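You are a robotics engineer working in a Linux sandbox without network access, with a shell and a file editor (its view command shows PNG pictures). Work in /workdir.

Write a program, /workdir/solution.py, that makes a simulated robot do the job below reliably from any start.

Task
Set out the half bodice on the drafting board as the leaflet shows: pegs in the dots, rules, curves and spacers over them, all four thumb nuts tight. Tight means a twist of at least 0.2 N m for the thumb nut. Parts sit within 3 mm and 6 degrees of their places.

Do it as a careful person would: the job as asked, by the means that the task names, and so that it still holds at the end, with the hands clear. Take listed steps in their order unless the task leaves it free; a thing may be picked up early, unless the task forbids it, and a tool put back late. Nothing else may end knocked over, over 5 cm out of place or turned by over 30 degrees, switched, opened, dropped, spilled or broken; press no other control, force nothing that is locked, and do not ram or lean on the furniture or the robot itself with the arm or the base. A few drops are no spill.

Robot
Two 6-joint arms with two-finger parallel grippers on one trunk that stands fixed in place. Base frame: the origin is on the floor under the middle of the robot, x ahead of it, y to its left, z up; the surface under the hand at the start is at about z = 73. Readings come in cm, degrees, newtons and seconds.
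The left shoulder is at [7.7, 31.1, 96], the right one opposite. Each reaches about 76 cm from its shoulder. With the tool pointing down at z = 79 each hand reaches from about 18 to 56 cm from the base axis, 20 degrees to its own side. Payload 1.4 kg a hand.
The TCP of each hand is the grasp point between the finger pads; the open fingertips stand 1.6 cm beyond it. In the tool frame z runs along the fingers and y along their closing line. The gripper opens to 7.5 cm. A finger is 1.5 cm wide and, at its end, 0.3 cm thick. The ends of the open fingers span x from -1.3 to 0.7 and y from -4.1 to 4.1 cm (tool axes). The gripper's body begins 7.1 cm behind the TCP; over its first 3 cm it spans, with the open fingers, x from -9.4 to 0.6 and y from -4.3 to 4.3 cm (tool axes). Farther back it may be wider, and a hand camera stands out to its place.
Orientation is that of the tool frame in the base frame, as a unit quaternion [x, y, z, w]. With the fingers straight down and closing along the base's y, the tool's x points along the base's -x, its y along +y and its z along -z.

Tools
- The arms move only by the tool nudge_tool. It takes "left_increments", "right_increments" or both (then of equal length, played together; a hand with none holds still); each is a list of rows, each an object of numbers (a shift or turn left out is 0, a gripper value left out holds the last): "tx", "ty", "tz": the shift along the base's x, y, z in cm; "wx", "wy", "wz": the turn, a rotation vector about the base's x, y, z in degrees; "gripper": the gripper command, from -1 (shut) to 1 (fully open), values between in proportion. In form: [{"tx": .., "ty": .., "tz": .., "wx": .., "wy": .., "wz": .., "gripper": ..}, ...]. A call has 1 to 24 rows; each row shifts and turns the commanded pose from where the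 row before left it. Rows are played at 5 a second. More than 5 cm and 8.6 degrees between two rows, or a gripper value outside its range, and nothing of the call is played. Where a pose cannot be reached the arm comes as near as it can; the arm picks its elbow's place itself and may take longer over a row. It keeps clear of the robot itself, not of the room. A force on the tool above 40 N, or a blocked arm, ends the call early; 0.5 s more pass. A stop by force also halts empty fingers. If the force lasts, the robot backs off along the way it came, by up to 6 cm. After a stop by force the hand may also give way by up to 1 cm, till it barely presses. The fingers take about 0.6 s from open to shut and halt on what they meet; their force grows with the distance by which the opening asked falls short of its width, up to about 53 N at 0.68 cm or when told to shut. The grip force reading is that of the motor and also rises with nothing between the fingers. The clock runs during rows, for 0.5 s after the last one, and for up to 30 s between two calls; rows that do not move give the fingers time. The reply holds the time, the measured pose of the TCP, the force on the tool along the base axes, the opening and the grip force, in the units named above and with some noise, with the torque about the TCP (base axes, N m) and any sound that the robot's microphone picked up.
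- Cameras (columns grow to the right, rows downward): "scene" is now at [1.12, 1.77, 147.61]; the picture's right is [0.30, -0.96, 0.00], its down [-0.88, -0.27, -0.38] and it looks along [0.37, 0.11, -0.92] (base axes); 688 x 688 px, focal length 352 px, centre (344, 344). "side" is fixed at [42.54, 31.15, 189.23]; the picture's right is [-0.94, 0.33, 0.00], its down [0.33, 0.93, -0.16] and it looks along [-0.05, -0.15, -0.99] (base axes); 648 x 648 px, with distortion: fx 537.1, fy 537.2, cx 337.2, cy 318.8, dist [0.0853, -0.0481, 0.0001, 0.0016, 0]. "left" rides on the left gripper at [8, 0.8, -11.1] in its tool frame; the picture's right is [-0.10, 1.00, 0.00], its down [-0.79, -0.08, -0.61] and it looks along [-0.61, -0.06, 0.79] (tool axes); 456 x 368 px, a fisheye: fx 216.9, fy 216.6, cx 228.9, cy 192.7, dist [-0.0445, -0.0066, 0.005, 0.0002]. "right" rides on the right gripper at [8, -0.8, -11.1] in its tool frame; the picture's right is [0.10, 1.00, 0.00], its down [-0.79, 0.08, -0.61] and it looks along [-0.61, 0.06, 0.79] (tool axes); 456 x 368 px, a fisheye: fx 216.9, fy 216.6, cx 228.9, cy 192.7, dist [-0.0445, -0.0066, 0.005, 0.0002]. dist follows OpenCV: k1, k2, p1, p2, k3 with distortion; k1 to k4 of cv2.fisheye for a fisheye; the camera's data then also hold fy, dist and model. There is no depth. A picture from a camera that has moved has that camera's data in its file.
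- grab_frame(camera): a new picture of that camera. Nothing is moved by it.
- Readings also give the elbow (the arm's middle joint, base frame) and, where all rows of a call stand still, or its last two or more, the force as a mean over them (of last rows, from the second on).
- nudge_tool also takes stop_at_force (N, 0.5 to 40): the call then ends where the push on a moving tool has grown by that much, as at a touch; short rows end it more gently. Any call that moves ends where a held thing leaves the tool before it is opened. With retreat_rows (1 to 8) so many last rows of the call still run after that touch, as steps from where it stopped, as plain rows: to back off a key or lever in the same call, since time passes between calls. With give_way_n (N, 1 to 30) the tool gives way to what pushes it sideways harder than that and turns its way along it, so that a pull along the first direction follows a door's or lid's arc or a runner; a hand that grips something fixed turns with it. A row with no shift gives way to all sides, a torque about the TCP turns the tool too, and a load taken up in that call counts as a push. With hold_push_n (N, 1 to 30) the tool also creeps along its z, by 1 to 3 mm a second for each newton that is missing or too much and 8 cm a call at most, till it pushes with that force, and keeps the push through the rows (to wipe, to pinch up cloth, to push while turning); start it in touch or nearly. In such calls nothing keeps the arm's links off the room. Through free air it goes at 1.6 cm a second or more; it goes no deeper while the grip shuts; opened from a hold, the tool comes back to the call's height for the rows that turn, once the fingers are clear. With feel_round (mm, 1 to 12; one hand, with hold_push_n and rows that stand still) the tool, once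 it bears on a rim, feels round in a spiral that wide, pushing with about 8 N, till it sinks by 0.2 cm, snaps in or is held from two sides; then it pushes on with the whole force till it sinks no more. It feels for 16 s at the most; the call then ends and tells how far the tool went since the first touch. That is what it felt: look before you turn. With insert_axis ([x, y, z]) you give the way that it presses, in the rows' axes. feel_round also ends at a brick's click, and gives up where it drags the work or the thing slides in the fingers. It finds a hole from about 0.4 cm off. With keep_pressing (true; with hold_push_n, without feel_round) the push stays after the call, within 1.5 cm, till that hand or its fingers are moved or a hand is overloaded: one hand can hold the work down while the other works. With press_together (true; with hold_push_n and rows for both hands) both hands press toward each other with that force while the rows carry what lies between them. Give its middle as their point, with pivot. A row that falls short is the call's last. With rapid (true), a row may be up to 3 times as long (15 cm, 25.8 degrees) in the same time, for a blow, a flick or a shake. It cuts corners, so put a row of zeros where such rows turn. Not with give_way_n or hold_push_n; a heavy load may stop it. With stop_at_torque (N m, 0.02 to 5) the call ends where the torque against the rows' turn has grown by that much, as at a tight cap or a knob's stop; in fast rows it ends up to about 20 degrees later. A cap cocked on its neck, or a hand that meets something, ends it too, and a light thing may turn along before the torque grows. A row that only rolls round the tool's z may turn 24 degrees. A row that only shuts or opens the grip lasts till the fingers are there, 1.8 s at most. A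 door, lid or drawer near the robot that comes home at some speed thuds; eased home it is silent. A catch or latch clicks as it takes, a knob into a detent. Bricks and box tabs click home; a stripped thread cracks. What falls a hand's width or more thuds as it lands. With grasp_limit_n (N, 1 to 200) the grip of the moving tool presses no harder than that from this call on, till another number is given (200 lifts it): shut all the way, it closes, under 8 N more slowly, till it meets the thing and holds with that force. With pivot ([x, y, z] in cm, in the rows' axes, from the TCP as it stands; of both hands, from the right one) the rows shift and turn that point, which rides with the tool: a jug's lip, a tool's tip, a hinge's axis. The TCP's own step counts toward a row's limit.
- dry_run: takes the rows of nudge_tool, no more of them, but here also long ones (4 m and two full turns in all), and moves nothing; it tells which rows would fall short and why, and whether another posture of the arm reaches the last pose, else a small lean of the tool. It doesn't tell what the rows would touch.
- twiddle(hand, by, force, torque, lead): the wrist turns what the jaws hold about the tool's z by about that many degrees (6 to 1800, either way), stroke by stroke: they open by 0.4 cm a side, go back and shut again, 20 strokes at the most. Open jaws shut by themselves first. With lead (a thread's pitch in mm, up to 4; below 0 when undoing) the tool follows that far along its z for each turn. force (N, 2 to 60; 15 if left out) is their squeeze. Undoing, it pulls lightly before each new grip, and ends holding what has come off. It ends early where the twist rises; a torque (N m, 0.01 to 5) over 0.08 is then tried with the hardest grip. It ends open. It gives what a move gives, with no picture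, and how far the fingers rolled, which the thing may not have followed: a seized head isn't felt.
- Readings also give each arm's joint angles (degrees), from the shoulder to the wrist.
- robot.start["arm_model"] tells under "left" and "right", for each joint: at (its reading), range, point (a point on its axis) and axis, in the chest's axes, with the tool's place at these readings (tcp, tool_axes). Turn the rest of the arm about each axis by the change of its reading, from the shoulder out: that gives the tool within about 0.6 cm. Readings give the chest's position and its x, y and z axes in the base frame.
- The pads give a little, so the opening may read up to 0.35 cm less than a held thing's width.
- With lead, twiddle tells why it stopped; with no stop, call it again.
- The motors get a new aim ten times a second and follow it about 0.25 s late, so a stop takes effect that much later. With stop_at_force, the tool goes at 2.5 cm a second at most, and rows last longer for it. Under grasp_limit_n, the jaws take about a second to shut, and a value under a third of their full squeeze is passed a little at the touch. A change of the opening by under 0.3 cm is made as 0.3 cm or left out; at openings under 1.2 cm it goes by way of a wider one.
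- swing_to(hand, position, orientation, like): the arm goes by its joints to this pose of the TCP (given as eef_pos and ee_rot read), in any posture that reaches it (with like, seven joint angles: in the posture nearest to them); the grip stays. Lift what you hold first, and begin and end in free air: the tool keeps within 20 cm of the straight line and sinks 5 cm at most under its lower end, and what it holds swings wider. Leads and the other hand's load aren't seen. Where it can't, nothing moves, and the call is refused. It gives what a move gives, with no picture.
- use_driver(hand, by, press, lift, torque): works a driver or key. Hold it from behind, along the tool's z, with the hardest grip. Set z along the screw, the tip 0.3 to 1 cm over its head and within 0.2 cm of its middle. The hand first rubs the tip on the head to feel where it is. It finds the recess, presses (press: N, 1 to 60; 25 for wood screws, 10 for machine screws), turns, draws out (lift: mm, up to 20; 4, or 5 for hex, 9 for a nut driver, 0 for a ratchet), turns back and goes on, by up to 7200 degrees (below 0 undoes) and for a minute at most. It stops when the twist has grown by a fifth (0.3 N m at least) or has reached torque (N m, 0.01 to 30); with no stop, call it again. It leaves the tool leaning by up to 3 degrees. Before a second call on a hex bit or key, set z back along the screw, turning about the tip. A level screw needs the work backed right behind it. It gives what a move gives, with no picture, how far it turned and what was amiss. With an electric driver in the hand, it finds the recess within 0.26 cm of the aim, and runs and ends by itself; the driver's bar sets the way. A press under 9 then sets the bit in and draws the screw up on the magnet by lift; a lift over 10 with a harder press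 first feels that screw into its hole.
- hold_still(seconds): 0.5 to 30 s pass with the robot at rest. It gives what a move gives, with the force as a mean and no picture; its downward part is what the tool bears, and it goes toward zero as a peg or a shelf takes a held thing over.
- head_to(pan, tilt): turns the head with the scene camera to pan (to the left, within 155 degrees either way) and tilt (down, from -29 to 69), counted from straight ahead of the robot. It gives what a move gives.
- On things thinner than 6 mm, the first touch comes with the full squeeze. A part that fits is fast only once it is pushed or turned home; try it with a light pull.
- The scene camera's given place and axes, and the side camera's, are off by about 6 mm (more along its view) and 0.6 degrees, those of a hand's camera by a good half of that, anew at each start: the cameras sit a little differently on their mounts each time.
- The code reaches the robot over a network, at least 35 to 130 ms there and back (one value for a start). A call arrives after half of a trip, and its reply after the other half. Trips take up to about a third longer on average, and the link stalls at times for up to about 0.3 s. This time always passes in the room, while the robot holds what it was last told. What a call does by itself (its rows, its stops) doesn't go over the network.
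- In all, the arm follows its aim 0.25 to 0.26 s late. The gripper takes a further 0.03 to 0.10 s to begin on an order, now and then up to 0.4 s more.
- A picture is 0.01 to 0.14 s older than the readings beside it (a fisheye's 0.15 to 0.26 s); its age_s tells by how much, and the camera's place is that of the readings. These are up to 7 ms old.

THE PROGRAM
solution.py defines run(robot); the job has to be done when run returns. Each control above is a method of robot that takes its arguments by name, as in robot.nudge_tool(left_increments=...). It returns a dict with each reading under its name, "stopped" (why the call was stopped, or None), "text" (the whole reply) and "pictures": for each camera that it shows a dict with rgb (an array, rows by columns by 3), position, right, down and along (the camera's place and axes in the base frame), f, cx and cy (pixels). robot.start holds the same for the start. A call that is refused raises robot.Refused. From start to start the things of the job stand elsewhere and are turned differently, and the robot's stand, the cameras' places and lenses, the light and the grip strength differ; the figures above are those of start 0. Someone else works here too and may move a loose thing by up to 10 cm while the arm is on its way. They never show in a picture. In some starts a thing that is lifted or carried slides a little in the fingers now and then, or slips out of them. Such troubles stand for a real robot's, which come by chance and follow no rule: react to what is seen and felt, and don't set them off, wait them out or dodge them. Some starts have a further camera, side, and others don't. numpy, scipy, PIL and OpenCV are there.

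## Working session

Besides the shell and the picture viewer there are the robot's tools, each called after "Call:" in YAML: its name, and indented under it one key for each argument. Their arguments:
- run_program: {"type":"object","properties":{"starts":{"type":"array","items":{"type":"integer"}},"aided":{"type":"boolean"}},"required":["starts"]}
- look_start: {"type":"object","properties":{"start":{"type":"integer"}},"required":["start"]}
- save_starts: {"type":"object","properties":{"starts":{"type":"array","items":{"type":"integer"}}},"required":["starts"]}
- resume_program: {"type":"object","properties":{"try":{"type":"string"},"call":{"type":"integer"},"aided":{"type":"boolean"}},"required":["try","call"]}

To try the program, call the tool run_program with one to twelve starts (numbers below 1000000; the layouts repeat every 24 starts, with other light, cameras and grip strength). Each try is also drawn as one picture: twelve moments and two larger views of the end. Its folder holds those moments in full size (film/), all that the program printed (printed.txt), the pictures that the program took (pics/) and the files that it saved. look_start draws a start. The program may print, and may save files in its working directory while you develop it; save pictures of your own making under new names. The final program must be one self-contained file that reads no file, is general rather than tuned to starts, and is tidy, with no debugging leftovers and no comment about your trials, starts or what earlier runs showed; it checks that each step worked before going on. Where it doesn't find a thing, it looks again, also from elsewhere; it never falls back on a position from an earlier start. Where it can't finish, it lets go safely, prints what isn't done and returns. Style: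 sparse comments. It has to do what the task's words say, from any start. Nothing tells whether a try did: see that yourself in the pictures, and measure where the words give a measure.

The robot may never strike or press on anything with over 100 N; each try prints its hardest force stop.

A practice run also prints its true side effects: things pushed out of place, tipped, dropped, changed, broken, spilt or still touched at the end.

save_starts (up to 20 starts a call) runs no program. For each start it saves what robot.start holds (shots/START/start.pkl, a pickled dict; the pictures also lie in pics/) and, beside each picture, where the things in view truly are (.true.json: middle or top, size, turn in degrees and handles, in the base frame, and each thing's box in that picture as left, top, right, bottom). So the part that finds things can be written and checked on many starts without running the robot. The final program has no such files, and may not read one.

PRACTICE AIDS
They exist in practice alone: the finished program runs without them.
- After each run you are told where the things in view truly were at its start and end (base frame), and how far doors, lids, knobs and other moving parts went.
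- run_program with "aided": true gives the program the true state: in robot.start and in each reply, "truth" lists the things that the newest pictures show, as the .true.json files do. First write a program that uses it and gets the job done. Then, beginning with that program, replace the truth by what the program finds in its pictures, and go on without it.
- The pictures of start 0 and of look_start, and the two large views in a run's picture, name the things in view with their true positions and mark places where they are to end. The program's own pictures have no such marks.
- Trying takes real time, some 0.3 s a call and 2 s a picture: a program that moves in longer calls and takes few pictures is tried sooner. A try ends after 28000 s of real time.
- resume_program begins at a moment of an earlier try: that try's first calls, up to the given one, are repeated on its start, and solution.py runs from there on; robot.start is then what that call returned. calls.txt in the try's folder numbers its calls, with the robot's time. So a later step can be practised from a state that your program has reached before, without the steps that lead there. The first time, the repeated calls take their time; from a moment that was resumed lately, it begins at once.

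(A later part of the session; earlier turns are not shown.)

```bash
cd /workdir && cat devnote.py main.py exp19.py sm.py dev.py an55.py an47.py ck.py vn.py
```

```text
import pickle,time,traceback,base64,zlib
np.set_printoptions(precision=2,suppress=True,linewidth=220)
W0=time.time();TRUTHS={};NOTES=[];GRABS=[];OUT=open('notes.txt','w');CLOCK={'calls':0,'pics':0,'t':0,'truth':{}}
def note(tag,*a):
    a=list(a)
    if a and isinstance(a[0],Picture):
        p,thing,T=a[:3];NOTES.append((tag,p.number,p.place,cv2.imencode('.png',p.open)[1],thing and thing.name,None if T is None else T.copy()))
        a=['#%d'%p.number,thing.name if thing else '']+a[3:]
    print('c%d t%d w%d'%(CLOCK['calls'],CLOCK['t'],time.time()-W0),tag,*[('%.2f'%x if isinstance(x,(float,np.floating)) else x) for x in a],file=OUT,flush=True)
def truth_note(name):
    note('TRUTH',name,[(t['centre'],t['yaw'],t['tilt']) for t in CLOCK.get('last',[]) if name in t['name']])
class Spy:
    def __init__(s,r): s.r=r;s.start=r.start;s.Refused=r.Refused
    def __getattr__(s,n):
        f=getattr(s.r,n)
        def g(**k):
            r=f(**k);CLOCK['calls']+=1;CLOCK['t']=r.get('time_s',CLOCK['t'])
            if n=='grab_frame':
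                CLOCK['pics']=CLOCK['calls'];GRABS.append(CLOCK['calls'])
                t=r.get('truth');CLOCK['last']=(t['things'] if isinstance(t,dict) else t) or [];TRUTHS[CLOCK['calls']]=CLOCK['last']

            if r.get('stopped'):note('STOP',r['stopped'])
            for line in r.get('text','').split('\n'):
                if 'sound' in line.lower() or 'heard' in line.lower(): note('SOUND',line)
            if n=='twiddle': note('TW',[l for l in r['text'].split('\n') if not l.startswith(('left_','right_','chest','head'))])
            return r
        return g
_init=Picture.__init__
def _new(s,d): _init(s,d);s.number=CLOCK.get('pics',0)
Picture.__init__=_new
SHAPES={**{n:s for n,(s,_) in PARTS.items()},'peg':PEG,'nut':NUT,'spacer':SPACER}
CKS={}
def checkpoint(job):
    import copy
    def arm(a):
        d={k:v for k,v in a.__dict__.items() if k not in('robot','reply','load','send')}
        d['load']=a.load and (job.things.index(a.load[0]),a.load[1]);return d
    CKS[CLOCK['calls']]=copy.deepcopy(dict(arms=[arm(a) for a in job.arms],things=[{k:(v if k!='place' or v is None else STEPS.index(v)) for k,v in t.__dict__.items() if k!='shape'} for t in job.things],
        job={k:(v if k!='letdowns' else [([n for n in SHAPES if SHAPES[n] is a][0],b) for a,b in v]) for k,v in job.__dict__.items() if k not in('robot','arms','things')}))
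    note('CHECKPOINT')
def restore(cls,robot,blob):
    calls,d=pickle.loads(zlib.decompress(base64.b64decode(blob)));CLOCK['calls']=calls
    job=cls.__new__(cls);job.__dict__.update(d['job']);job.letdowns=[(SHAPES[a],b) for a,b in job.letdowns];job.robot=robot;job.things=[];job.arms=[]
    for t in d['things']:
        x=Thing(t['name'],SHAPES[t['name']]);x.__dict__.update(t);x.place=None if x.place is None else STEPS[x.place];job.things.append(x)
    for a in d['arms']:
        x=Arm.__new__(Arm);x.astray=False;x.__dict__.update(a);x.robot=robot;x.reply=robot.start
        x.load=a['load'] and (job.things[a['load'][0]],a['load'][1]);job.arms.append(x)
    return job
def keep(job):
    checkpoint(job);pickle.dump(CKS,open('cks.pkl','wb'));pickle.dump((GRABS,NOTES,TRUTHS),open('notes.pkl','wb'))
def lean_of(T): return np.arccos(np.clip(T[2,2],-1,1))
WALL=11000;TROUBLES=12
class Enough(Exception): pass
_ck=checkpoint;_note=note;NT=[0]
def note(tag,*a):
    _note(tag,*a);NT[0]+=tag=='TROUBLE'
def checkpoint(job):
    _ck(job)
    if not NT[1:] and (time.time()-W0>WALL or NT[0]>=TROUBLES): NT.append(1);raise Enough()
def run(robot):
    robot=Spy(robot)
    j=restore(Job,robot,BLOB) if 'BLOB' in globals() else Job(robot)
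    try:
        if j.board is None: j.survey();checkpoint(j)
        if not any(t.lifted for t in j.things): j.take_stock()
        for place in STEPS[sum(t.place is not None and (t.shape is not NUT or t.tight) for t in j.things):]: j.set_out(place)
        j.withdraw();j.scene();note('DONE')
    except Exception: note('EXC',traceback.format_exc())
    import resource;note('cpu',time.process_time(),'MB',resource.getrusage(0).ru_maxrss/1024)
    NT.append(1);keep(j)
def run(robot):
    robot=Spy(robot);j=Job(robot);rng=np.random.default_rng(int(abs(robot.start['left_eef_pos'][0])*100))
    def tr(name): return [t for t in CLOCK.get('last',[]) if name in t['name']]
    try:
        j.survey();j.take_stock();checkpoint(j)
        todo=[STEPS[k] for k in (0,2,4,8,9,10,16,17,18,5,6,11,12)]
        for place in todo:
            try:
                leg,thing=j.choose(place)
                if leg is None or leg.kind=='drag': continue
                arm=leg.arm;start=j.approach(leg,thing)
                if start is None: continue
                j.take(leg,thing,start)
                f=rng.choice([0,0,0.15,0.3,0.5,0.7,1.0]);goal=lift(max(CARRY-leg.end[2,3],3))@leg.end@inv(arm.load[1])
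                a,b=polar(arm,arm.tool),polar(arm,goal)
                if f: j.travel(arm,from_polar(arm,a+f*(b-a)))
                at=(arm.tool@arm.load[1])[:3,3]
                if 0<f<1: arm.line(shift(4*unit((goal-arm.tool)[:3,3]*(1,1,0)))@arm.tool,opening=thing.shape.width+1)
                else: arm.hold(4,opening=thing.shape.width+1)
                arm.load=None;j.things.remove(thing);arm.hold(5);arm.line(lift(3)@arm.tool);p=arm.look()
                NOTES.append(('drop',p.number,p.place,cv2.imencode('.png',p.open)[1],None,None))
                p=j.scene();NOTES.append(('dropscene',p.number,p.place,cv2.imencode('.png',p.open)[1],None,None))
                c=[t for t in tr(thing.name) if thing.shape is not PEG or t['tilt']>3]
                c=min(c,key=lambda t:norm(np.array(t['centre'][:2])-at[:2]),default=None)
                note('DROP',p.number,thing.name,f,at,c and (c['centre'],c['yaw'],c['tilt']))
                if thing.shape is PEG and c:
                    for z,yaw in ((83,0),(79.5,rng.uniform(-1,1))):
                        r,h=polar(arm,shift(c['centre']))[:2]
                        T=from_polar(arm,[(r,h,z,yaw,rad(t),0) for t in (0,15,30,42)]);cost=pose_costs(arm,j.relief(),T,2.4)+np.arange(4)
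                        if np.isfinite(cost.min()):
                            j.travel(arm,lift(3)@T[cost.argmin()],2.4);arm.line(T[cost.argmin()],rest=3);p=arm.look()
                            NOTES.append(('lying',p.number,p.place,cv2.imencode('.png',p.open)[1],None,None));arm.line(lift(4)@arm.tool)
                checkpoint(j)
            except (Trouble,robot.Refused) as e:
                note('TROUBLE',e);j.clear_hands()
    except Exception: note('EXC',traceback.format_exc())
    keep(j)
import sys,re,glob
for d in sorted(glob.glob(f'runs/{sys.argv[1]}_start*'),key=lambda s:int(s.split('start')[1])):
    out=[];cur=None;last=None
    for l in open(d+'/notes.txt'):
        m=re.search(r'PLAN the (.*) (left|right) (seat|relay|drag) (\S+) tilt (\S+)',l)
        if m:
            w=m[1].split();name=w[0][:3] if w[-1]=='part' else w[0][:2]+w[-2][:2].title()
            if name!=last: out.append(' '+name+':')
            last=name;t=float(m[5]);out.append(m[2][0].upper()+('%d'%t if t>5 else '')+dict(seat='',relay='>',drag='~')[m[3]])
        elif ' dip ' in l: out.append('.')
        elif 'TROUBLE' in l: out.append('?' if 'in sight' in l else '!')
        elif ' STOP ' in l and 'torque' not in l: out.append('F')
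        elif ' tighten ' in l: out.append('T')
        elif 'DONE' in l: out.append(' DONE')
        elif ' cpu ' in l: out.append(' '+' '.join(l.split()[1:3]))
    print(d.split('start')[1],re.sub(r'\?+','?',''.join(out)))
import pickle,json,glob,time,types,os,sys
exec(''.join(open(f).read() for f in sorted(glob.glob('/workdir/src/*.py'))))
np.set_printoptions(precision=2,suppress=True,linewidth=200)
def loadpic(f):
    d=json.load(open(f[:-4]+'.json'));d['rgb']=cv2.imread(f)[...,::-1];return d
def truth(st):
    T={}
    for f in glob.glob(f'/workdir/shots/{st%24}/pics/*.true.json'):
        for t in json.load(open(f))['things']:T[t['name'],tuple(t['centre'])]=t
    return list(T.values())
def startof(st): return pickle.load(open(f'/workdir/shots/{st}/start.pkl','rb'))
def save(n,a): cv2.imwrite(n,np.clip(a,0,255).astype(np.uint8)[...,::-1])
def tile(ims,cols):
    H=max(a.shape[0] for a in ims);W=max(a.shape[1] for a in ims)
    ims=[cv2.copyMakeBorder(a,0,H-a.shape[0],0,W-a.shape[1],0) for a in ims]
    while len(ims)%cols: ims.append(np.zeros_like(ims[0]))
    return np.vstack([np.hstack(ims[i:i+cols]) for i in range(0,len(ims),cols)])
def canvas(p,k=2): return cv2.resize(p.rgb,None,fx=k,fy=k,interpolation=cv2.INTER_CUBIC)
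def dots(im,uv,k=2,col=(255,0,0),r=1):
    for u in np.reshape(uv,(-1,2)): cv2.circle(im,tuple(int(round(x)) for x in (u+.5)*k-.5),r,col,-1)
def label(im,s): cv2.putText(im,s,(4,16),0,.55,(255,255,0),2);return im
def ortho(p,x0,x1,y0,y1,z,res,T=np.eye(4)):
    uv=p.pixel(apply(T,vec(np.arange(x1,x0,-res)[:,None],np.arange(y1,y0,-res),z))).astype(np.float32)
    return cv2.remap(p.rgb,uv,None,cv2.INTER_CUBIC)
def arms_of(run,c=None):
    C=pickle.load(open(f'/workdir/runs/{run}/cks.pkl','rb'));ck=C[c] if c else list(C.values())[-1];out={}
    for a in ck['arms']:
        x=Arm.__new__(Arm);x.__dict__.update(a);out[x.hand]=x
    return out,ck
def handpic(f,arms):
    a=arms['left' if 'left' in f else 'right'];p=Picture(loadpic(f))
    q=unchain(inv(shift(a.foot))@p.place@inv(a.given_mount));p.tool=a.true(q);p.place=p.tool@a.mount;return p
def picfiles(run): return sorted(glob.glob(f'/workdir/runs/{run}/pics/*.png'),key=lambda f:int(os.path.basename(f).split('_')[0]))

def lean_of(T): return np.arccos(np.clip(T[2,2],-1,1))
from vn import *
import re
ims=[]
for d in sorted(glob.glob('runs/038_*')):
    run=d[5:];N=pickle.load(open(f'runs/{run}/notes.pkl','rb'))[1];P=pics(run)
    for l in open(d+'/notes.txt'):
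        m=re.search(r'DROP (\d+) (\w+) (\S+) \[([^\]]*)\]',l)
        if not m or m[2] not in sys.argv[1:]: continue
        n=int(m[1]);p=Picture(loadpic(P[n]));p.place=[x for x in N if x[1]==n][0][2];x,y,z=np.array(m[4].split(),float)
        im=ortho(p,x-9,x+9,y-9,y+9,74.5,0.07);im*=230/np.percentile(im,98);ims.append(label(im,run[9:]+' '+m[1]))
save('v/a.png',tile(ims,6))
# disc detection margins in head pictures
from vn import *
import dev,sys
dev.note=lambda *a:0
SHP={**{n:s for n,(s,_) in PARTS.items()},'peg':PEG,'nut':NUT,'spacer':SPACER}
def jobat(run,c=None):
    C=pickle.load(open(f'runs/{run}/cks.pkl','rb'))
    if c is None: c=[k for k,v in C.items() if any(t['pose'] is not None for t in v['things'])][0]
    d=C[c];j=Job.__new__(Job);j.__dict__.update(d['job']);j.things=[];j.arms=[];j.letdowns=[]
    for t in d['things']:
        x=Thing(t['name'],SHP[t['name']]);x.__dict__.update(t);x.place=None if x.place is None else STEPS[x.place];j.things.append(x)
    for a in d['arms']:
        x=Arm.__new__(Arm);x.astray=False;x.__dict__.update(a);x.load=None;j.arms.append(x)
    return j,c
class FR:
    def __init__(s,f): s.f=f
    def grab_frame(s,camera): return {'pictures':{camera:loadpic(s.f)}}
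def stockpic(j,f):
    j.robot=FR(f);j.park_all=lambda:0;p=j.scene()
    hide_prism(p,apply(j.leaflet,LEAFLET),TABLE,LEAFLET_TOP)
    for t in j.things:
        if t.pose is not None and not t.shape.round or t.place is not None: hide_thing(p,t.shape,t.pose,-0.1 if t.place is None else .3)
    if j.rack is not None: hide_prism(p,apply(j.rack,RACK*(1,.8,1)),TABLE+1,RACK_TOP+1.5)
    hide_prism(p,apply(j.board,BOARD),TOP-.5,TOP)
    return p
if __name__=='__main__':
  out=[]
  for run in sorted(os.path.basename(r) for r in glob.glob('runs/03[134]_*')):
    try: j,c=jobat(run);P=pics(run)
    except Exception as e: continue
    f=[P[k] for k in P if k<=c and 'scene' in P[k]][-1];p=stockpic(j,f)
    s=''
    for shape,n in ((NUT,4),(SPACER,3)):
        F=dev.find_discs(p,shape,WORK_AREA,TABLE)
        s+=' | '+' '.join('%.2f'%x for x,_ in F[:n])+' ; '+' '.join('%.2f(%.0f,%.0f)'%(x,*T[:2,3]) for x,T in F[n:n+1]).ljust(14)
        for x,T in F[:n]:
            hide_thing(p,shape,T,-.1)
            if T[1,3]<-35 or T[1,3]>62 or T[0,3]<25: s+='?(%.0f,%.0f)'%tuple(T[:2,3])
    print(run[2:].replace('_start','/'),s,flush=True)
import sys,pickle,zlib,base64
run,c=sys.argv[1],int(sys.argv[2]);d=pickle.load(open(f'runs/{run}/cks.pkl','rb'))[c]
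open('blob.py','w').write('BLOB=%r\n'%base64.b64encode(zlib.compress(pickle.dumps((c,d)))).decode())
# view notes: vn.py run [filter] -> v/a.png
from dev import *
SH={**{n:s for n,(s,_) in PARTS.items()},'peg':PEG,'nut':NUT,'spacer':SPACER}
def pics(run):
    G=pickle.load(open(f"runs/{run}/notes.pkl","rb"))[0];F=sorted(glob.glob(f'runs/{run}/pics/*.png'),key=lambda f:int(os.path.basename(f).split('_')[0]))
    return dict(zip(G,F[-len(G):]))
def show(run,nums,k=2,crop=None,plain=False):
    N=pickle.load(open(f'runs/{run}/notes.pkl','rb'))[1];P=pics(run);ims=[]
    for n in nums:
        if nums and n not in nums: continue
        p=Picture(loadpic(P[n]));im=canvas(p,k);im*=230/np.percentile(im,98)
        for tag,m,place,op,name,T in N:
            if m!=n or T is None or plain: continue
            p.place=place
            if name is None: dots(im,p.pixel(apply(T,np.vstack([LINES[0],DOT_RIMS[0]]))),k,(0,255,0),1 if k>2 else 0)
            else: dots(im,p.pixel(apply(T,SH[name].silhouette(apply(inv(T),place[:3,3]))[0])),k,(255,0,0),1)
        if crop: im=im[crop[1]*k:crop[3]*k,crop[0]*k:crop[2]*k].copy()
        ims.append(label(im,str(n)))
    return ims
OFF=0
if __name__=='__main__':
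    import argparse;a=argparse.ArgumentParser();a.add_argument('run');a.add_argument('nums',type=int,nargs='*');a.add_argument('-k',type=int,default=2);a.add_argument('-c',type=int,nargs=4);a.add_argument('-n',type=int,default=2);a.add_argument('-o',type=int,default=0);a.add_argument('-p',action='store_true');a=a.parse_args();OFF=a.o
    save('v/a.png',tile(show(a.run,a.nums,a.k,a.c,a.p),a.n))
```

```bash
cd /workdir && for f in runs/0*/notes.txt; do grep -H -B40 "left the tool" $f | grep -E "grip |left the tool" | grep -B1 "STOP.*left the tool" | cut -c1-150; done 2>/dev/null | head -80; ls runs | tr '\n' ' '
```

```text
runs/037_start74/notes.txt-c369 t707 w744 grip red over -0.29 off [ 0.29 -0.35 -1.9 ] width 2.51
runs/037_start74/notes.txt:c370 t709 w747 STOP stopped in row 7 (left hand): the held thing left the tool; the commanded pose is now the measured one
--
runs/037_start74/notes.txt-c831 t1427 w1700 grip pink over 0.05 off [ 1.93 -1.45  0.97] width 2.32
runs/037_start74/notes.txt:c832 t1430 w1701 STOP stopped in row 8 (right hand): the held thing left the tool; the commanded pose is now the measured o
runs/037_start75/notes.txt-c515 t896 w1098 grip orange over -0.18 off [-1.02  0.32 -1.08] width 2.49
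runs/037_start75/notes.txt:c517 t902 w1103 STOP stopped in row 13 (left hand): the held thing left the tool; the commanded pose is now the measured on
runs/037_start75/notes.txt:c517 t902 w1103 SHORT 0 37 ["left joints allow a turn about the tool's z of: [100.0, -140.0]", 'stopped in row 13 (left han
runs/037_start75/notes.txt:c760 t1218 w1487 STOP stopped in row 7 (left hand): the held thing left the tool; the commanded pose is now the measured on
--
runs/037_start75/notes.txt:c760 t1218 w1487 TROUBLE the left arm was stopped on its way: stopped in row 7 (left hand): the held thing left the tool; t
runs/037_start75/notes.txt:c1989 t3347 w6164 STOP stopped in row 12 (left hand): the held thing left the tool; the commanded pose is now the measured 
runs/037_start85/notes.txt-c1077 t1907 w3397 grip nut over -0.11 off [ 0.06 -0.02 -0.01] width 2.62
runs/037_start85/notes.txt:c1078 t1909 w3402 STOP stopped in row 6 (left hand): the held thing left the tool; the commanded pose is now the measured o
runs/037_start93/notes.txt-c553 t907 w1213 grip yellow over -0.05 off [-0.78  0.76  0.33] width 2.50
runs/037_start93/notes.txt:c555 t910 w1217 STOP stopped in row 1 (left hand): the held thing left the tool; the commanded pose is now the measured one
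runs/037_start95/notes.txt-c1046 t1886 w3098 grip nut over -0.13 off [ 1.67  0.19 -0.87] width 2.65
runs/037_start95/notes.txt:c1051 t1895 w3111 STOP stopped in row 7 (right hand): the held thing left the tool; the commanded pose is now the measured 
003_start0 004_start0 004_start1 005_start0 006_start2 006_start3 006_start4 007_start0 007_start5 008_start0 008_start2 008_start23 009_start1 009_start2 010_start13 010_start2 010_start20 010_start7 011_start0 012_start0 013_start0 014_start0 015_start0 015_start5 016_start0 017_start0 018_start0 019_start0 020_start0 021_start0 022_start0 023_start0 024_start0 025_start0 026_start0 027_start0 028_start0 029_start0 030_start0 031_start1 031_start10 031_start11 031_start12 031_start2 031_start3 031_start4 031_start5 031_start6 031_start7 031_start8 031_start9 032_start26 032_start33 033_start30 033_start34 033_start37 033_start38 033_start39 033_start40 033_start41 033_start42 033_start44 033_start45 033_start46 033_start47 034_start48 034_start49 034_start50 034_start51 034_start52 034_start53 034_start55 034_start56 034_start57 034_start59 034_start60 034_start67 035_start50 036_start50 037_start72 037_start74 037_start75 037_start78 037_start85 037_start86 037_start87 037_start88 037_start92 037_start93 037_start94 037_start95 038_start1 038_start10 038_start17 038_start18 038_start5 038_start9 
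```

```bash
cd /workdir && python3 sm.py 037; python3 sm.py 034; python3 sm.py 033; python3 sm.py 031; nproc; free -g
```

```text
72  peNe:L. peCh:L. peSh:L. peMi:L. peAr:L. gre:L10. red:L. blu:LL. spNa:L35. spSh:R10>L. spMi:R28. ora:L10. yel:L. pur:R20>L. pin:R20. tea:R>L. thWa:R..T thSi:L.T thNa:R28>L.T thUn:R54>L10.!T DONE t2663 w5958
74  peNe:L. peCh:L. peSh:L. peMi:L!L. peAr:L. gre:R. red:LF!L. blu:L. spNa:L20. spSh:L10. spMi:L28. ora:L10.... yel:L. pur:L28. pin:R20F!R20. tea:R20>L. thWa:R35>R10..TTT thSi:R42>L...T thNa:R42>L...T thUn:R54>!R56~!R56~!R56~!R56~!?R56~!R56~!R56~!! t2969 w4988
75  peNe:L10. peCh:L10. peSh:L. peMi:L. peAr:L. gre:R10. red:L. blu:L. spNa:L. spSh:L20. spMi:R28. ora:L10F!L20........!F!L.. yel:L.... pur:R>!R>!R>!R>!R20>L. pin:R10..... tea:R>L. thWa:R.T thSi:L..T thNa:R20>L.T thUn:R48>L...FFFFFFFFFFF.F!T DONE t3591 w6955
78  peNe:L20. peCh:L20. peSh:L20. peMi:L20. peAr:L20. gre:R. red:L10. blu:L10. spNa:L20. spSh:L28. spMi:L42. ora:L10. yel:L. pur:R>L. pin:R10. tea:R10>L. thWa:R28>R10..T thSi:R42>R.T thNa:R42>L.T thUn:R54>L.T DONE t2216 w3933
85  peNe:L20. peCh:L20. peSh:L20. peMi:L20. peAr:L20. gre:L. red:L. blu:L. spNa:L20. spSh:L28. spMi:L42>L. ora:L10. yel:L. pur:R>L. pin:R28. tea:R10>L. thWa:R20.T thSi:R28>L.....T thNa:L28>LF!L.T thUn:R35>L.T DONE t2357 w4652
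86  peNe:L10. peCh:L10. peSh:L. peMi:L. peAr:L. gre:R. red:L. blu:L. spNa:L35.F spSh:R35>L. spMi:L42>L. ora:L. yel:L. pur:R20>L. pin:R20R20. tea:R>L. thWa:R10.T thSi:R.T thNa:R20>L.T thUn:R42>L..T DONE t2373 w4409
87  peNe:L. peCh:L. peSh:L20. peMi:L10. peAr:L20. gre:L. red:L. blu:L. spNa:L. spSh:R20>L. spMi:L42>L. ora:L. yel:L. pur:R20>L. pin:R10>L. tea:R>L. thWa:R.T thSi:L..T thNa:R28>L.T thUn:R35>L10...!T DONE t2788 w6392
88  peNe:L. peCh:L. peSh:L. peMi:L. peAr:L. gre:R>L. red:L. blu:L. spNa:L28. spSh:R35!R28!L35. spMi:R10. ora:L10. yel:L. pur:R20>L. pin:R. tea:R20>L. thWa:R.T thSi:R..T thNa:R28>L.T thUn:R48>L10...!T DONE t2561 w5009
92  peNe:L10. peCh:L10. peSh:L. peMi:L. peAr:L10. gre:LL10LL20LL20LL20LL20LL20LL20LL20 t603 w635
93  peNe:L. peCh:L. peSh:L. peMi:L. peAr:L. gre:L. red:L. blu:L. spNa:L. spSh:L20. spMi:L20. ora:L28.. yel:LF!L. pur:L. pin:L20. tea:R10>L. thWa:L..T thSi:R.T thNa:R42>!L42>L.T thUn:R42>!R42>!R20>!R20>!R20>!R20>!R20>!?R42>!R42>!! t2664 w4334
94  peNe:L35. peCh:L35... peSh:L20. peMi:L35. peAr:L20.. gre:R. red:L. blu:L10. spNa:L28!L10. spSh:L35. spMi:R35. ora:L10. yel:L. pur:R>L. pin:R43~R48>L. tea:R>L. thWa:R10.T thSi:R.T thNa:R20>L.T thUn:R48>L.T DONE t2397 w4611
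95  peNe:L28. peCh:L35. peSh:L20.... peMi:L42. peAr:L42. gre:R>L. red:L10. blu:L. spNa:L20. spSh:L28.. spMi:R20. ora:L10. yel:L. pur:R>L. pin:R10. tea:R>L. thWa:R.T thSi:R.T thNa:R20>FL.T thUn:R48>L........!L...T DONE t2676 w5599
48  peNe:L. peCh:L. peSh:L. peMi:L. peAr:L.F gre:L10. red:L. blu:L. spNa:L35. spSh:R10>L. spMi:R28. ora:L10. yel:L. pur:R20>L. pin:R20. tea:R>L. thWa:R.TT thSi:L.T thNa:R28>L.T thUn:R50~!R50~!R50~!R50~!R50~!R50~!L10!R50~!R50~!L10!L10!L10!! t2480 w5970
49  peNe:L20.. peCh:L28. peSh:L28. peMi:L35.F peAr:L35.F gre:R. red:L. blu:L20. spNa:L28. spSh:R35. spMi:R35. ora:L20. yel:L.. pur:R>L10. pin:R. tea:R>L. thWa:R..T thSi:R28>!R28>R.T thNa:R28>L.T thUn:R35>L....T DONE t2328 w6069
50  peNe:L. peCh:L. peSh:L10. peMi:L. peAr:L. gre:R. red:L. blu:L. spNa:L20!L. spSh:R10>!L28. spMi:R42!R35!R>!?! t1134 w1375
51  peNe:L10. peCh:L10.. peSh:L. peMi:L. peAr:L. gre:R10R10. red:L. blu:L. spNa:L. spSh:L20. spMi:R28. ora:L10. yel:L. pur:R20>L. pin:R10. tea:R>L. thWa:R.T thSi:L...T thNa:R20>L.T thUn:R56~!R56~!R48>!R48>!R!L10!R48>!R!L28>!R48>!?R!! t2518 w6061
52  peNe:L20. peCh:L20. peSh:L20. peMi:L20. peAr:L20. gre:R. red:L. blu:L10........ spNa:L28.. spSh:L35.. spMi:R35. ora:L20. yel:L. pur:R>L. pin:R10. tea:R35>L. thWa:R20.T thSi:R42>R.T thNa:R42>L..T thUn:R48>L..T DONE t2690 w5893
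53  peNe:L. peCh:L. peSh:L. peMi:L. peAr:L. gre:L10. red:LL. blu:L. spNa:L20. spSh:L20. spMi:R35. ora:L.. yel:L. pur:R20>L. pin:R20. tea:R>L.. thWa:L10.T!T thSi:R28>R.T thNa:R35>L.T thUn:R42>L...!!!T DONE t2564 w6479
55  peNe:L. peCh:L35. peSh:L. peMi:L. peAr:L. gre:L. red:L10. blu:L10. spNa:L. spSh:R>!L!L. spMi:R>!L28. ora:L35~L42... yel:L. pur:R10>L. pin:R35. tea:R>L. thWa:R10.T thSi:R.T thNa:L35>L.!T thUn:R42>L..T DONE t2543 w5831
56  peNe:L. peCh:L. peSh:L10. peMi:L20. peAr:L42.. gre:L. red:L. blu:L. spNa:L. spSh:L20!L35. spMi:L35~L. ora:L. yel:L. pur:R>L. pin:R20. tea:R>L. thWa:R.T thSi:R.T thNa:R42>L.T thUn:R48>L10..T DONE t2468 w6574
57  peNe:L28.. peCh:L35. peSh:L35. peMi:L35.F peAr:L20... gre:R. red:L. blu:L10. spNa:L20. spSh:L28. spMi:R28. ora:L10. yel:L10. pur:R>L. pin:R10!R10. tea:R20>L. thWa:R10.T thSi:R..TT thNa:R20>L..T thUn:R35>L.!L!L!L42>!L!L!R35~!R35~!L!R35~!L!! t2454 w5571
59  peNe:L. peCh:L20. peSh:L. peMi:L. peAr:L20. gre:R. red:L. blu:L. spNa:L20.. spSh:L28. spMi:R43~L28. ora:L10. yel:L. pur:L10. pin:R20. tea:R10>L. thWa:R10.TT thSi:R.T thNa:R28>L.T thUn:R28>L..T DONE t2304 w5942
60  peNe:L10. peCh:L10. peSh:L. peMi:L. peAr:L10. gre:LL. red:L. blu:L. spNa:L20. spSh:L20. spMi:R28. ora:L. yel:L. pur:R20>L. pin:R20. tea:R>L. thWa:R10.TTT thSi:R.T thNa:R28>L.T thUn:R42>L..TT DONE t2307 w6316
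67  peNe:L. peCh:L10. peSh:L. peMi:L. peAr:L. gre:L10. red:LL. blu:L. spNa:L. spSh:R10>L. spMi:R35. ora:L10. yel:L. pur:R10>L. pin:R20. tea:R10>L. thWa:R10.T thSi:R..T thNa:L.T thUn:R28>L..T DONE t2225 w5769
30  peNe:L20. peCh:L20.. peSh:L20.. peMi:L20.. peAr:L20.... gre:R. red:L10. blu:L10. spNa:L20. spSh:L28. spMi:L43~L28. ora:L10. yel:L. pur:R>!R>L. pin:R10..! t1595 w2273
34  peNe:L. peCh:L. peSh:L.. peMi:L.. peAr:L10. gre:R!L.F red:L. blu:L. spNa:L20. spSh:L35.. spMi:L35~L. ora:L10. yel:L. pur:R10>L. pin:R10.. tea:R>! t1404 w2142
37  peNe:L20. peCh:L20. peSh:L20. peMi:L. peAr:L20.... gre:L. red:L. blu:L. spNa:L20. spSh:L28. spMi:L35. ora:L10. yel:L. pur:R>L. pin:R28. tea:R10>L. thWa:R20..! t1505 w2574
38  peNe:L10.. peCh:L10.. peSh:L.. peMi:L. peAr:L10....... gre:R. red:L.. blu:L. spNa:L20. spSh:R28>L. spMi:L42>L. ora:L. yel:L. pur:R20>L.! t1454 w2120
39  peNe:L. peCh:L. peSh:L20.... peMi:L20.. peAr:L20. gre:L. red:L. blu:L. spNa:L. spSh:R20>L. spMi:L35. ora:L!L. yel:L. pur:R10>L. pin:R10>L.F tea:R>! t1446 w2134
40  peNe:L. peCh:L. peSh:L. peMi:L. peAr:L. gre:R>L. red:L. blu:L. spNa:L28. spSh:R35. spMi:R35. ora:L10. yel:L. pur:R10>L. pin:R.! t1442 w2190
41  peNe:L.. peCh:L.. peSh:L. peMi:L. peAr:L. gre:L. red:L. blu:L. spNa:L28.. spSh:R>L. spMi:R35. ora:L.... yel:L. pur:R20>L. pin:R10.! t1478 w2174
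42  peNe:L. peCh:L. peSh:L.. peMi:L. peAr:L.. gre:L10.F red:L. blu:L. spNa:L20. spSh:L35!L. spMi:L35~L. ora:L. yel:L. pur:R20>L. pin:R20. tea:R>L.! t1365 w2147
44  peNe:L10.. peCh:L10.. peSh:L.. peMi:L..F peAr:L10. gre:L. red:L. blu:L. spNa:L20. spSh:R48>L. spMi:L35~L. ora:L25~LL. yel:L. pur:R20>L.! t1496 w2142
45  peNe:L. peCh:L. peSh:L.. peMi:L.. peAr:L. gre:L. red:L. blu:L. spNa:L. spSh:L20. spMi:L20. ora:L28... yel:L. pur:L.. pin:L20. tea:R10>L.! t1412 w2265
46  peNe:L. peCh:L35........!L10. peSh:L. peMi:L10. peAr:L10. gre:R........!R. red:L.! t1722 w2169
47  peNe:L. peCh:L35.F....... peSh:L10.. peMi:L20.. peAr:L42.... gre:R>L. red:L10. blu:L. spNa:L20. spSh:L28. spMi:R20. ora:L10.. yel:L.! t1573 w2108
1 ..........!...? t808 w673
2 F........!..F!F..F!F............!..................!...............!..................? t3450 w3627
3 ...............................!........!........!........!........!..............? t2881 w3525
4 ..........? t853 w650
5 .................? t1089 w917
6 .......................? t1078 w887
7 ...................................!.........!........!........!........!........!........!........! t4353 w10971
8 .............!.........? t1254 w1060
9 . t484 w313
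10 .................!.........? t1134 w1017
11 .............!..................!..............T....!? t2521 w2859
12 ........................!........! t1348 w1295
2
               total        used        free      shared  buff/cache   available
Mem:               3           0           3           0           0           3
Swap:              0           0           0
```

```bash
cd /workdir && grep -n "grasp_limit\|opening=0" src_034/*.py src_036/*.py src_033/*.py | cut -c1-200; grep -h -A12 "left the tool; the commanded" runs/037_start{74,85,93,95}/notes.txt | cut -c1-220 | head -90
```

```text
src_034/i_hands.py:71:        arm.hold(5, opening=0)
src_036/i_hands.py:71:        arm.hold(5, opening=0)
src_033/i_hands.py:73:        arm.hold(5, opening=0)
c370 t709 w747 STOP stopped in row 7 (left hand): the held thing left the tool; the commanded pose is now the measured one
c370 t709 w747 SHORT 0 8 ["left joints allow a turn about the tool's z of: [60.0, -180.0]", 'stopped in row 7 (left hand): the held thing left the tool; the commanded pose is now the measured one'] [42. 43. 80. 51. -2. 5
c377 t723 w759 confirm #377 red 0.00 0 True [0. 0. 0.] [0. 0. 0.]
c377 t723 w759 TRUTH red [([33.8, 60.4, 73.4], -8.0, 0)]
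c380 t726 w762 confirm #380 red 0.00 0 True [0. 0. 0.] [-0.  0.  0.]
c380 t726 w762 TRUTH red [([33.8, 60.4, 73.4], -8.0, 0)]
c381 t728 w763 TROUBLE the red does not lie in its place
c381 t728 w763 CHECKPOINT
c385 t739 w773 follow [(np.float64(0.9693251533742331), 316)] [np.float64(0.0072895635304583125)]
c385 t739 w776 stock [('red', array([33.51, 59.29, 73.  ])), ('blue', array([41.22, 44.58, 73.  ])), ('orange', array([38.91, 66.07, 73.  ])), ('yellow', array([33.63, 49.26, 73.  ])), ('purple', array([ 28.21, -27.37,  
c385 t739 w776 PLAN the red part left seat 1.97 tilt 0.00 [42. 50. 87. 37. -1. 52.] [-28.  16. 142.  17.  -0.  67.]
c388 t748 w784 sight #388 red 0.92 157 moved [-1.68  4.13] -0.14
c388 t748 w784 sight #388 red 0.92 156 moved [-1.7   4.14] -0.14
c390 t751 w788 sight #390 red 0.89 135 moved [-0.36  1.68] 0.00
--
c832 t1430 w1701 STOP stopped in row 8 (right hand): the held thing left the tool; the commanded pose is now the measured one
c832 t1430 w1701 SHORT 0 8 ["right joints allow a turn about the tool's z of: [180.0, -60.0]", 'stopped in row 8 (right hand): the held thing left the tool; the commanded pose is now the measured one'] [  6.  32. 101.  3
c839 t1443 w1706 confirm #839 pink 0.00 0 True [0. 0. 0.] [-0. -0. -0.]
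c839 t1443 w1706 TRUTH pink [([42.6, -22.2, 73.4], -114.0, 0)]
c842 t1446 w1707 confirm #842 pink 0.00 0 True [0. 0. 0.] [ 0. -0.  0.]
c842 t1446 w1707 TRUTH pink [([42.6, -22.2, 73.4], -114.0, 0)]
c843 t1449 w1708 TROUBLE the pink does not lie in its place
c843 t1449 w1708 CHECKPOINT
c848 t1462 w1713 follow [(np.float64(0.9481481481481482), 128)] [np.float64(0.03789456744109164)]
c848 t1462 w1714 stock [('pink', array([ 42.82, -24.22,  73.  ])), ('teal', array([ 55.46, -22.95,  73.  ])), ('nut', array([60.21, -5.74, 73.  ])), ('nut', array([ 74.09, -20.34,  73.  ])), ('nut', array([ 59.81, -11.68
c848 t1462 w1714 PLAN the pink part right seat 4.19 tilt 20.00 [  7.  37. 114.  15. -12. -33.] [64. 63. 52. 47. -1.  2.]
c852 t1472 w1718 sight #852 pink 0.84 98 moved [ 1.85 -1.25] -0.39
c852 t1472 w1718 sight #852 pink 0.23 17 moved [96.62 47.97] -23.69
c852 t1472 w1718 sight #852 pink 0.84 97 moved [ 1.84 -1.24] -0.38
--
c1078 t1909 w3402 STOP stopped in row 6 (left hand): the held thing left the tool; the commanded pose is now the measured one
c1078 t1909 w3402 SHORT 0 6 ["left joints allow a turn about the tool's z of: [120.0, -120.0]", 'stopped in row 6 (left hand): the held thing left the tool; the commanded pose is now the measured one'] [-21.  42.  84.  5
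c1082 t1918 w3406 strokes left 0.00 200.00 [[31.0, 29.0, 112.0, 38.0, -1.0, -90.0], [16.0, 29.0, 112.0, 38.0, -0.0, 95.0]]
c1086 t1928 w3414 back [-0.04 -0.1   0.43] 0.70
c1090 t1932 w3418 confirm #1090 nut 0.00 0 True [0. 0. 0.] [ 0.  0. -0.]
c1090 t1932 w3418 TRUTH nut []
c1093 t1935 w3420 confirm #1093 nut 0.00 0 True [-0.  0. -0.] [ 0. -0.  0.]
c1093 t1935 w3420 TRUTH nut []
c1094 t1937 w3421 TROUBLE the nut does not lie in its place
c1094 t1937 w3421 CHECKPOINT
c1097 t1944 w3425 follow [(np.float64(1.0), 102)] [np.float64(0.10657575549951828)]
c1097 t1944 w3425 stock [('nut', array([63.03, -4.3 , 73.  ])), ('nut', array([42.46, 16.49, 75.2 ]))]
c1097 t1944 w3425 PLAN the thumb nut at the nape point left seat 1.53 tilt 0.00 [-21.  47.  89.  44.   0.   2.] [ 27.  38.  99.  43.  -1. -24.]
c1101 t1954 w3430 sight #1101 nut 0.95 52 moved [0.93 0.29] -0.00
--
c555 t910 w1217 STOP stopped in row 1 (left hand): the held thing left the tool; the commanded pose is now the measured one
c555 t910 w1217 SHORT 0 21 ["left joints allow a turn about the tool's z of: [70.0, -160.0]", 'stopped in row 1 (left hand): the held thing left the tool; the commanded pose is now the measured one'] [ -7.  19. 119.  41.
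c560 t914 w1220 confirm #560 yellow 0.18 15 True [0.1  0.74 0.7 ] [ 0.33  0.06 -0.04]
c560 t914 w1220 TRUTH yellow []
c563 t917 w1224 confirm #563 yellow 0.12 13 True [-0.27  1.02  0.22] [0.1  0.03 0.15]
c563 t917 w1224 TRUTH yellow []
c564 t919 w1226 TROUBLE the yellow does not lie in its place
c564 t919 w1226 CHECKPOINT
c567 t925 w1230 follow [(np.float64(0.9224806201550387), 119)] [np.float64(0.030453960707010702)]
c567 t925 w1232 stock [('yellow', array([36.68, 63.23, 73.  ])), ('purple', array([ 25.02, -11.34,  73.  ])), ('pink', array([ 39.08, -14.55,  73.  ])), ('teal', array([ 47.16, -17.35,  73.  ])), ('nut', array([53.96, -4
c567 t925 w1232 PLAN the yellow part left seat 0.71 tilt 0.00 [45. 60. 68. 50. -1. 36.] [ -8.  26. 123.  28.  -1. -11.]
c570 t932 w1237 sight #570 yellow 0.99 198 moved [-0.9   1.87] -0.10
c570 t932 w1237 sight #570 yellow 0.78 144 moved [-18.1   -0.78] -0.09
c570 t932 w1237 sight #570 yellow 0.47 90 moved [ -23.96 -108.6 ] -6.13
--
c1051 t1895 w3111 STOP stopped in row 7 (right hand): the held thing left the tool; the commanded pose is now the measured one
c1051 t1895 w3111 SHORT 0 7 ["right joints allow a turn about the tool's z of: [120.0, -120.0]", 'stopped in row 7 (right hand): the held thing left the tool; the commanded pose is now the measured one'] [ 57.  35. 104. 
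c1053 t1897 w3124 down 1.37 [1.98 0.67] [ 0.22 -0.38 -0.95] [-0.8, -2.3, 7.1]
c1054 t1899 w3132 down 1.36 [1.88 0.76] [ 0.25 -0.37 -0.95] [-0.2, 0.7, 9.5]
c1056 t1902 w3135 CHECKPOINT
c1056 t1902 w3135 PLAN the thumb nut at the nape point left seat 1.51 tilt 0.00 [-47.  40. 101.  41.   1.  -4.] [  8.  29. 114.  39.   0. -25.]
c1062 t1924 w3144 sight #1062 nut 0.80 44 moved [-3.25 -5.21] -59.35
c1064 t1926 w3146 sight #1064 nut 0.76 42 moved [ 0.16 -0.08] 0.00
c1065 t1928 w3146 land [-0.05  0.01 -0.19]
c1069 t1934 w3172 grip nut over -0.07 off [-0.15  0.05 -0.36] width 2.65
c1073 t1942 w3182 held #1073 nut 0.50 18 [0] moved [ 0.46 -0.07 -0.13] [-0.01 -0.52  0.  ]
c1073 t1942 w3182 board #1073  0.98 42 moved [ 0.5  -0.01 -0.14]
c1073 t1942 w3182 aim step [-2.52  0.52 -0.  ] miss 12.56 over 2.39
c1075 t1944 w3184 held #1075 nut 0.75 27 [0] moved [ 0.92 -0.03 -0.25] [ 0.   -1.05 -0.  ]
```

```bash
cd /workdir && grep -h "cpu" runs/037*/notes.txt; for d in runs/038_*; do echo $d; grep -h "DROP\|TROUBLE\|EXC" $d/notes.txt | cut -d' ' -f1,4-; done
```

```text
c1291 t2663 w5958 cpu 30.93 MB 248.60
c1597 t2969 w4988 cpu 51.37 MB 230.99
c2082 t3591 w6955 cpu 58.23 MB 233.22
c1177 t2216 w3933 cpu 29.76 MB 248.39
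c1263 t2357 w4652 cpu 32.14 MB 251.25
c1246 t2373 w4409 cpu 32.50 MB 256.00
c1353 t2788 w6392 cpu 33.58 MB 252.49
c1256 t2561 w5009 cpu 36.56 MB 250.75
c355 t603 w635 cpu 17.18 MB 235.83
c1432 t2664 w4334 cpu 41.76 MB 230.79
c1232 t2397 w4611 cpu 33.69 MB 239.00
c1439 t2676 w5599 cpu 33.94 MB 248.57
runs/038_start1
c137 DROP 137 peg 0.70 [51.93 21.7  80.4 ] ([49.1, 22.8, 75.6], 61.0, 90)
c169 DROP 169 peg 0.15 [53.32 25.04 79.57] ([49.1, 22.8, 75.6], 61.0, 90)
c199 DROP 199 peg 0.00 [58.34 22.38 80.35] ([62.2, 22.6, 74.3], 79.0, 118)
c223 DROP 223 spacer 0.70 [46.14 21.15 80.6 ] ([45.8, 21.0, 75.6], 150.0, 0)
c229 TROUBLE the spacer is not where it was
c256 DROP 256 spacer 1.00 [30.26 13.31 80.92] ([45.8, 21.0, 75.6], 150.0, 0)
c276 DROP 276 nut 0.50 [ 47.3  -22.21  80.66] None
c296 DROP 296 nut 1.00 [36.13 -6.84 80.84] None
c314 DROP 314 nut 0.00 [ 62.17 -20.96  79.89] None
c334 DROP 334 green 0.15 [ 31.86 -20.24  80.87] ([31.5, -20.1, 73.4], 0.0, 0)
c355 DROP 355 red 0.70 [36.14 21.92 80.99] ([36.0, 21.7, 75.6], -62.0, 0)
c378 DROP 378 orange 0.00 [39.67 60.04 80.55] ([39.5, 59.5, 73.4], -22.0, 0)
c398 DROP 398 yellow 0.70 [43.24 14.59 80.9 ] ([42.9, 14.4, 76.3], -179.0, 5)
runs/038_start10
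c137 DROP 137 peg 0.50 [50.01 20.65 80.73] None
c161 DROP 161 peg 0.30 [46.4  25.05 80.25] None
c181 DROP 181 peg 0.50 [40.74 13.57 80.29] None
c201 DROP 201 spacer 0.50 [46.53 22.05 80.45] ([58.6, 12.6, 73.4], 7.0, 0)
c222 DROP 222 spacer 1.00 [27.3  30.05 81.4 ] ([27.2, 30.2, 75.6], -82.0, 0)
c242 DROP 242 spacer 1.00 [36.47  1.89 80.96] ([36.6, 2.2, 75.6], -37.0, 0)
c261 DROP 261 nut 0.70 [ 45.73 -17.96  81.01] None
c281 DROP 281 nut 0.30 [ 44.52 -13.06  80.01] None
c301 DROP 301 nut 0.00 [ 60.08 -23.08  80.06] None
c322 DROP 322 green 1.00 [21.67  1.05 81.26] ([21.8, 1.2, 75.6], 95.0, 0)
c342 DROP 342 red 1.00 [26.49 19.75 81.2 ] ([26.5, 20.0, 76.0], -93.0, 2)
c359 DROP 359 orange 0.00 [44.43 58.69 80.3 ] ([44.2, 58.7, 73.4], 14.0, 0)
c378 DROP 378 yellow 0.15 [41.23 40.3  80.42] ([41.2, 41.2, 74.2], 175.0, 0)
runs/038_start17
c135 DROP 135 peg 0.30 [50.16 28.17 80.6 ] None
c158 DROP 158 peg 0.30 [44.83 28.1  80.25] None
c178 DROP 178 peg 0.00 [53.03 21.58 80.49] None
c198 DROP 198 spacer 0.30 [50.65 15.04 80.38] ([49.1, 16.1, 73.4], 90.0, 0)
c223 DROP 223 spacer 0.30 [ 41.42 -11.97  80.37] ([55.8, -6.2, 73.4], 93.0, 0)
c242 DROP 242 spacer 0.00 [55.41 -6.89 80.26] ([55.2, -7.7, 74.0], 102.0, 90)
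c264 DROP 264 nut 0.00 [ 53.11 -20.18  80.08] None
c286 DROP 286 nut 0.70 [33.85 -7.35 80.36] None
c309 DROP 309 nut 0.00 [53.73 -1.89 80.16] None
c331 DROP 331 green 0.30 [25.95 -9.24 80.29] ([25.4, -11.0, 75.5], 53.0, 13)
c350 DROP 350 red 0.30 [34.41 42.07 80.74] ([34.2, 41.6, 74.8], -30.0, 9)
c371 DROP 371 orange 0.15 [41.21 53.34 80.39] ([41.3, 53.4, 73.4], 7.0, 0)
c391 DROP 391 yellow 0.00 [42.15 46.77 80.42] ([41.8, 47.1, 73.4], 175.0, 0)
runs/038_start18
c143 DROP 143 peg 0.15 [50.8  34.83 79.72] ([48.9, 35.1, 74.3], 82.0, 61)
c172 DROP 172 peg 1.00 [24.61 34.   81.13] ([48.9, 35.1, 74.2], 82.0, 63)
c201 DROP 201 peg 0.00 [52.2  28.11 80.5 ] ([49.0, 35.1, 74.0], 85.0, 72)
c232 DROP 232 spacer 0.50 [44.08 42.71 80.16] ([43.1, 42.3, 73.4], 155.0, 0)
c252 DROP 252 spacer 0.15 [52.33 19.15 80.49] ([57.0, 9.8, 73.4], 83.0, 0)
c274 DROP 274 spacer 0.00 [57.12  9.75 80.57] ([56.0, 10.2, 73.4], 82.0, 0)
c297 DROP 297 nut 1.00 [43.85 -3.97 80.43] None
c316 DROP 316 nut 0.00 [ 56.73 -20.5   80.16] None
c337 DROP 337 nut 0.15 [50.23  9.38 79.57] None
c362 DROP 362 green 0.15 [29.61 -9.73 79.79] ([28.9, -11.1, 73.4], 8.0, 0)
c381 DROP 381 red 0.70 [31.02 31.13 80.98] ([30.9, 31.4, 75.6], -67.0, 0)
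c401 DROP 401 orange 0.70 [48.37 14.46 80.8 ] ([49.3, 14.8, 75.5], -140.0, 3)
c420 DROP 420 yellow 0.30 [38.87 38.95 80.72] ([39.1, 39.2, 76.0], -180.0, 3)
runs/038_start5
c136 DROP 136 peg 0.50 [50.06 27.88 80.06] None
c157 DROP 157 peg 0.30 [46.65 32.6  80.16] ([44.7, 31.3, 75.6], 118.0, 90)
c188 DROP 188 peg 0.30 [47.19 23.96 80.13] ([44.7, 31.3, 75.6], 118.0, 90)
c226 DROP 226 spacer 0.70 [43.78 30.83 80.8 ] ([44.7, 29.7, 75.6], 28.0, 0)
c247 DROP 247 spacer 0.50 [43.58 23.91 80.62] ([43.9, 23.9, 75.6], 120.0, 0)
c272 DROP 272 spacer 0.30 [54.62  1.97 79.99] ([43.9, 23.9, 75.6], 120.0, 0)
c296 DROP 296 nut 1.00 [45.02 -3.37 81.21] None
c316 DROP 316 nut 0.70 [38.76 -1.1  80.22] None
c338 DROP 338 nut 0.50 [52.83  0.18 80.  ] None
c363 DROP 363 green 0.50 [25.42 -2.87 80.41] ([25.9, -2.6, 75.6], -44.0, 0)
c382 DROP 382 red 0.30 [35.37 44.74 80.61] ([35.6, 45.1, 74.7], -27.0, 12)
c400 DROP 400 orange 0.15 [41.05 58.28 80.38] ([40.9, 58.1, 73.8], 156.0, 4)
c418 DROP 418 yellow 1.00 [33.17 14.32 81.11] ([33.5, 14.4, 75.6], -180.0, 0)
runs/038_start9
c138 DROP 138 peg 0.15 [56.79 20.71 80.09] None
c158 DROP 158 peg 1.00 [30.4  30.39 81.33] None
c178 DROP 178 peg 0.00 [58.29 31.69 80.42] ([61.0, 31.8, 74.5], 94.0, 123)
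c196 DROP 196 spacer 0.00 [56.83 14.52 80.31] ([53.9, 13.9, 73.4], 27.0, 0)
c216 DROP 216 spacer 0.50 [45.13 21.43 80.63] ([53.9, 13.9, 73.4], 27.0, 0)
c234 DROP 234 spacer 0.00 [ 57.39 -10.38  80.34] ([56.1, -11.0, 74.0], 107.0, 90)
c254 DROP 254 nut 1.00 [49.39 -7.69 80.99] None
c274 DROP 274 nut 1.00 [28.11 -7.81 81.03] None
c293 DROP 293 nut 0.50 [48.63 -2.47 80.13] None
c313 DROP 313 green 0.30 [ 31.8  -11.99  81.04] ([32.5, -15.6, 73.4], 12.0, 0)
c335 DROP 335 orange 0.00 [39.55 62.25 80.47] ([39.0, 61.8, 73.4], -175.0, 0)
c351 DROP 351 yellow 0.00 [48.04 47.03 80.31] ([47.2, 46.7, 73.4], -180.0, 0)
```

```bash
cd /workdir && python3 an55.py nut && cp v/a.png v/nut.png && python3 an55.py peg && cp v/a.png v/peg.png
```

```text
(no output)
```

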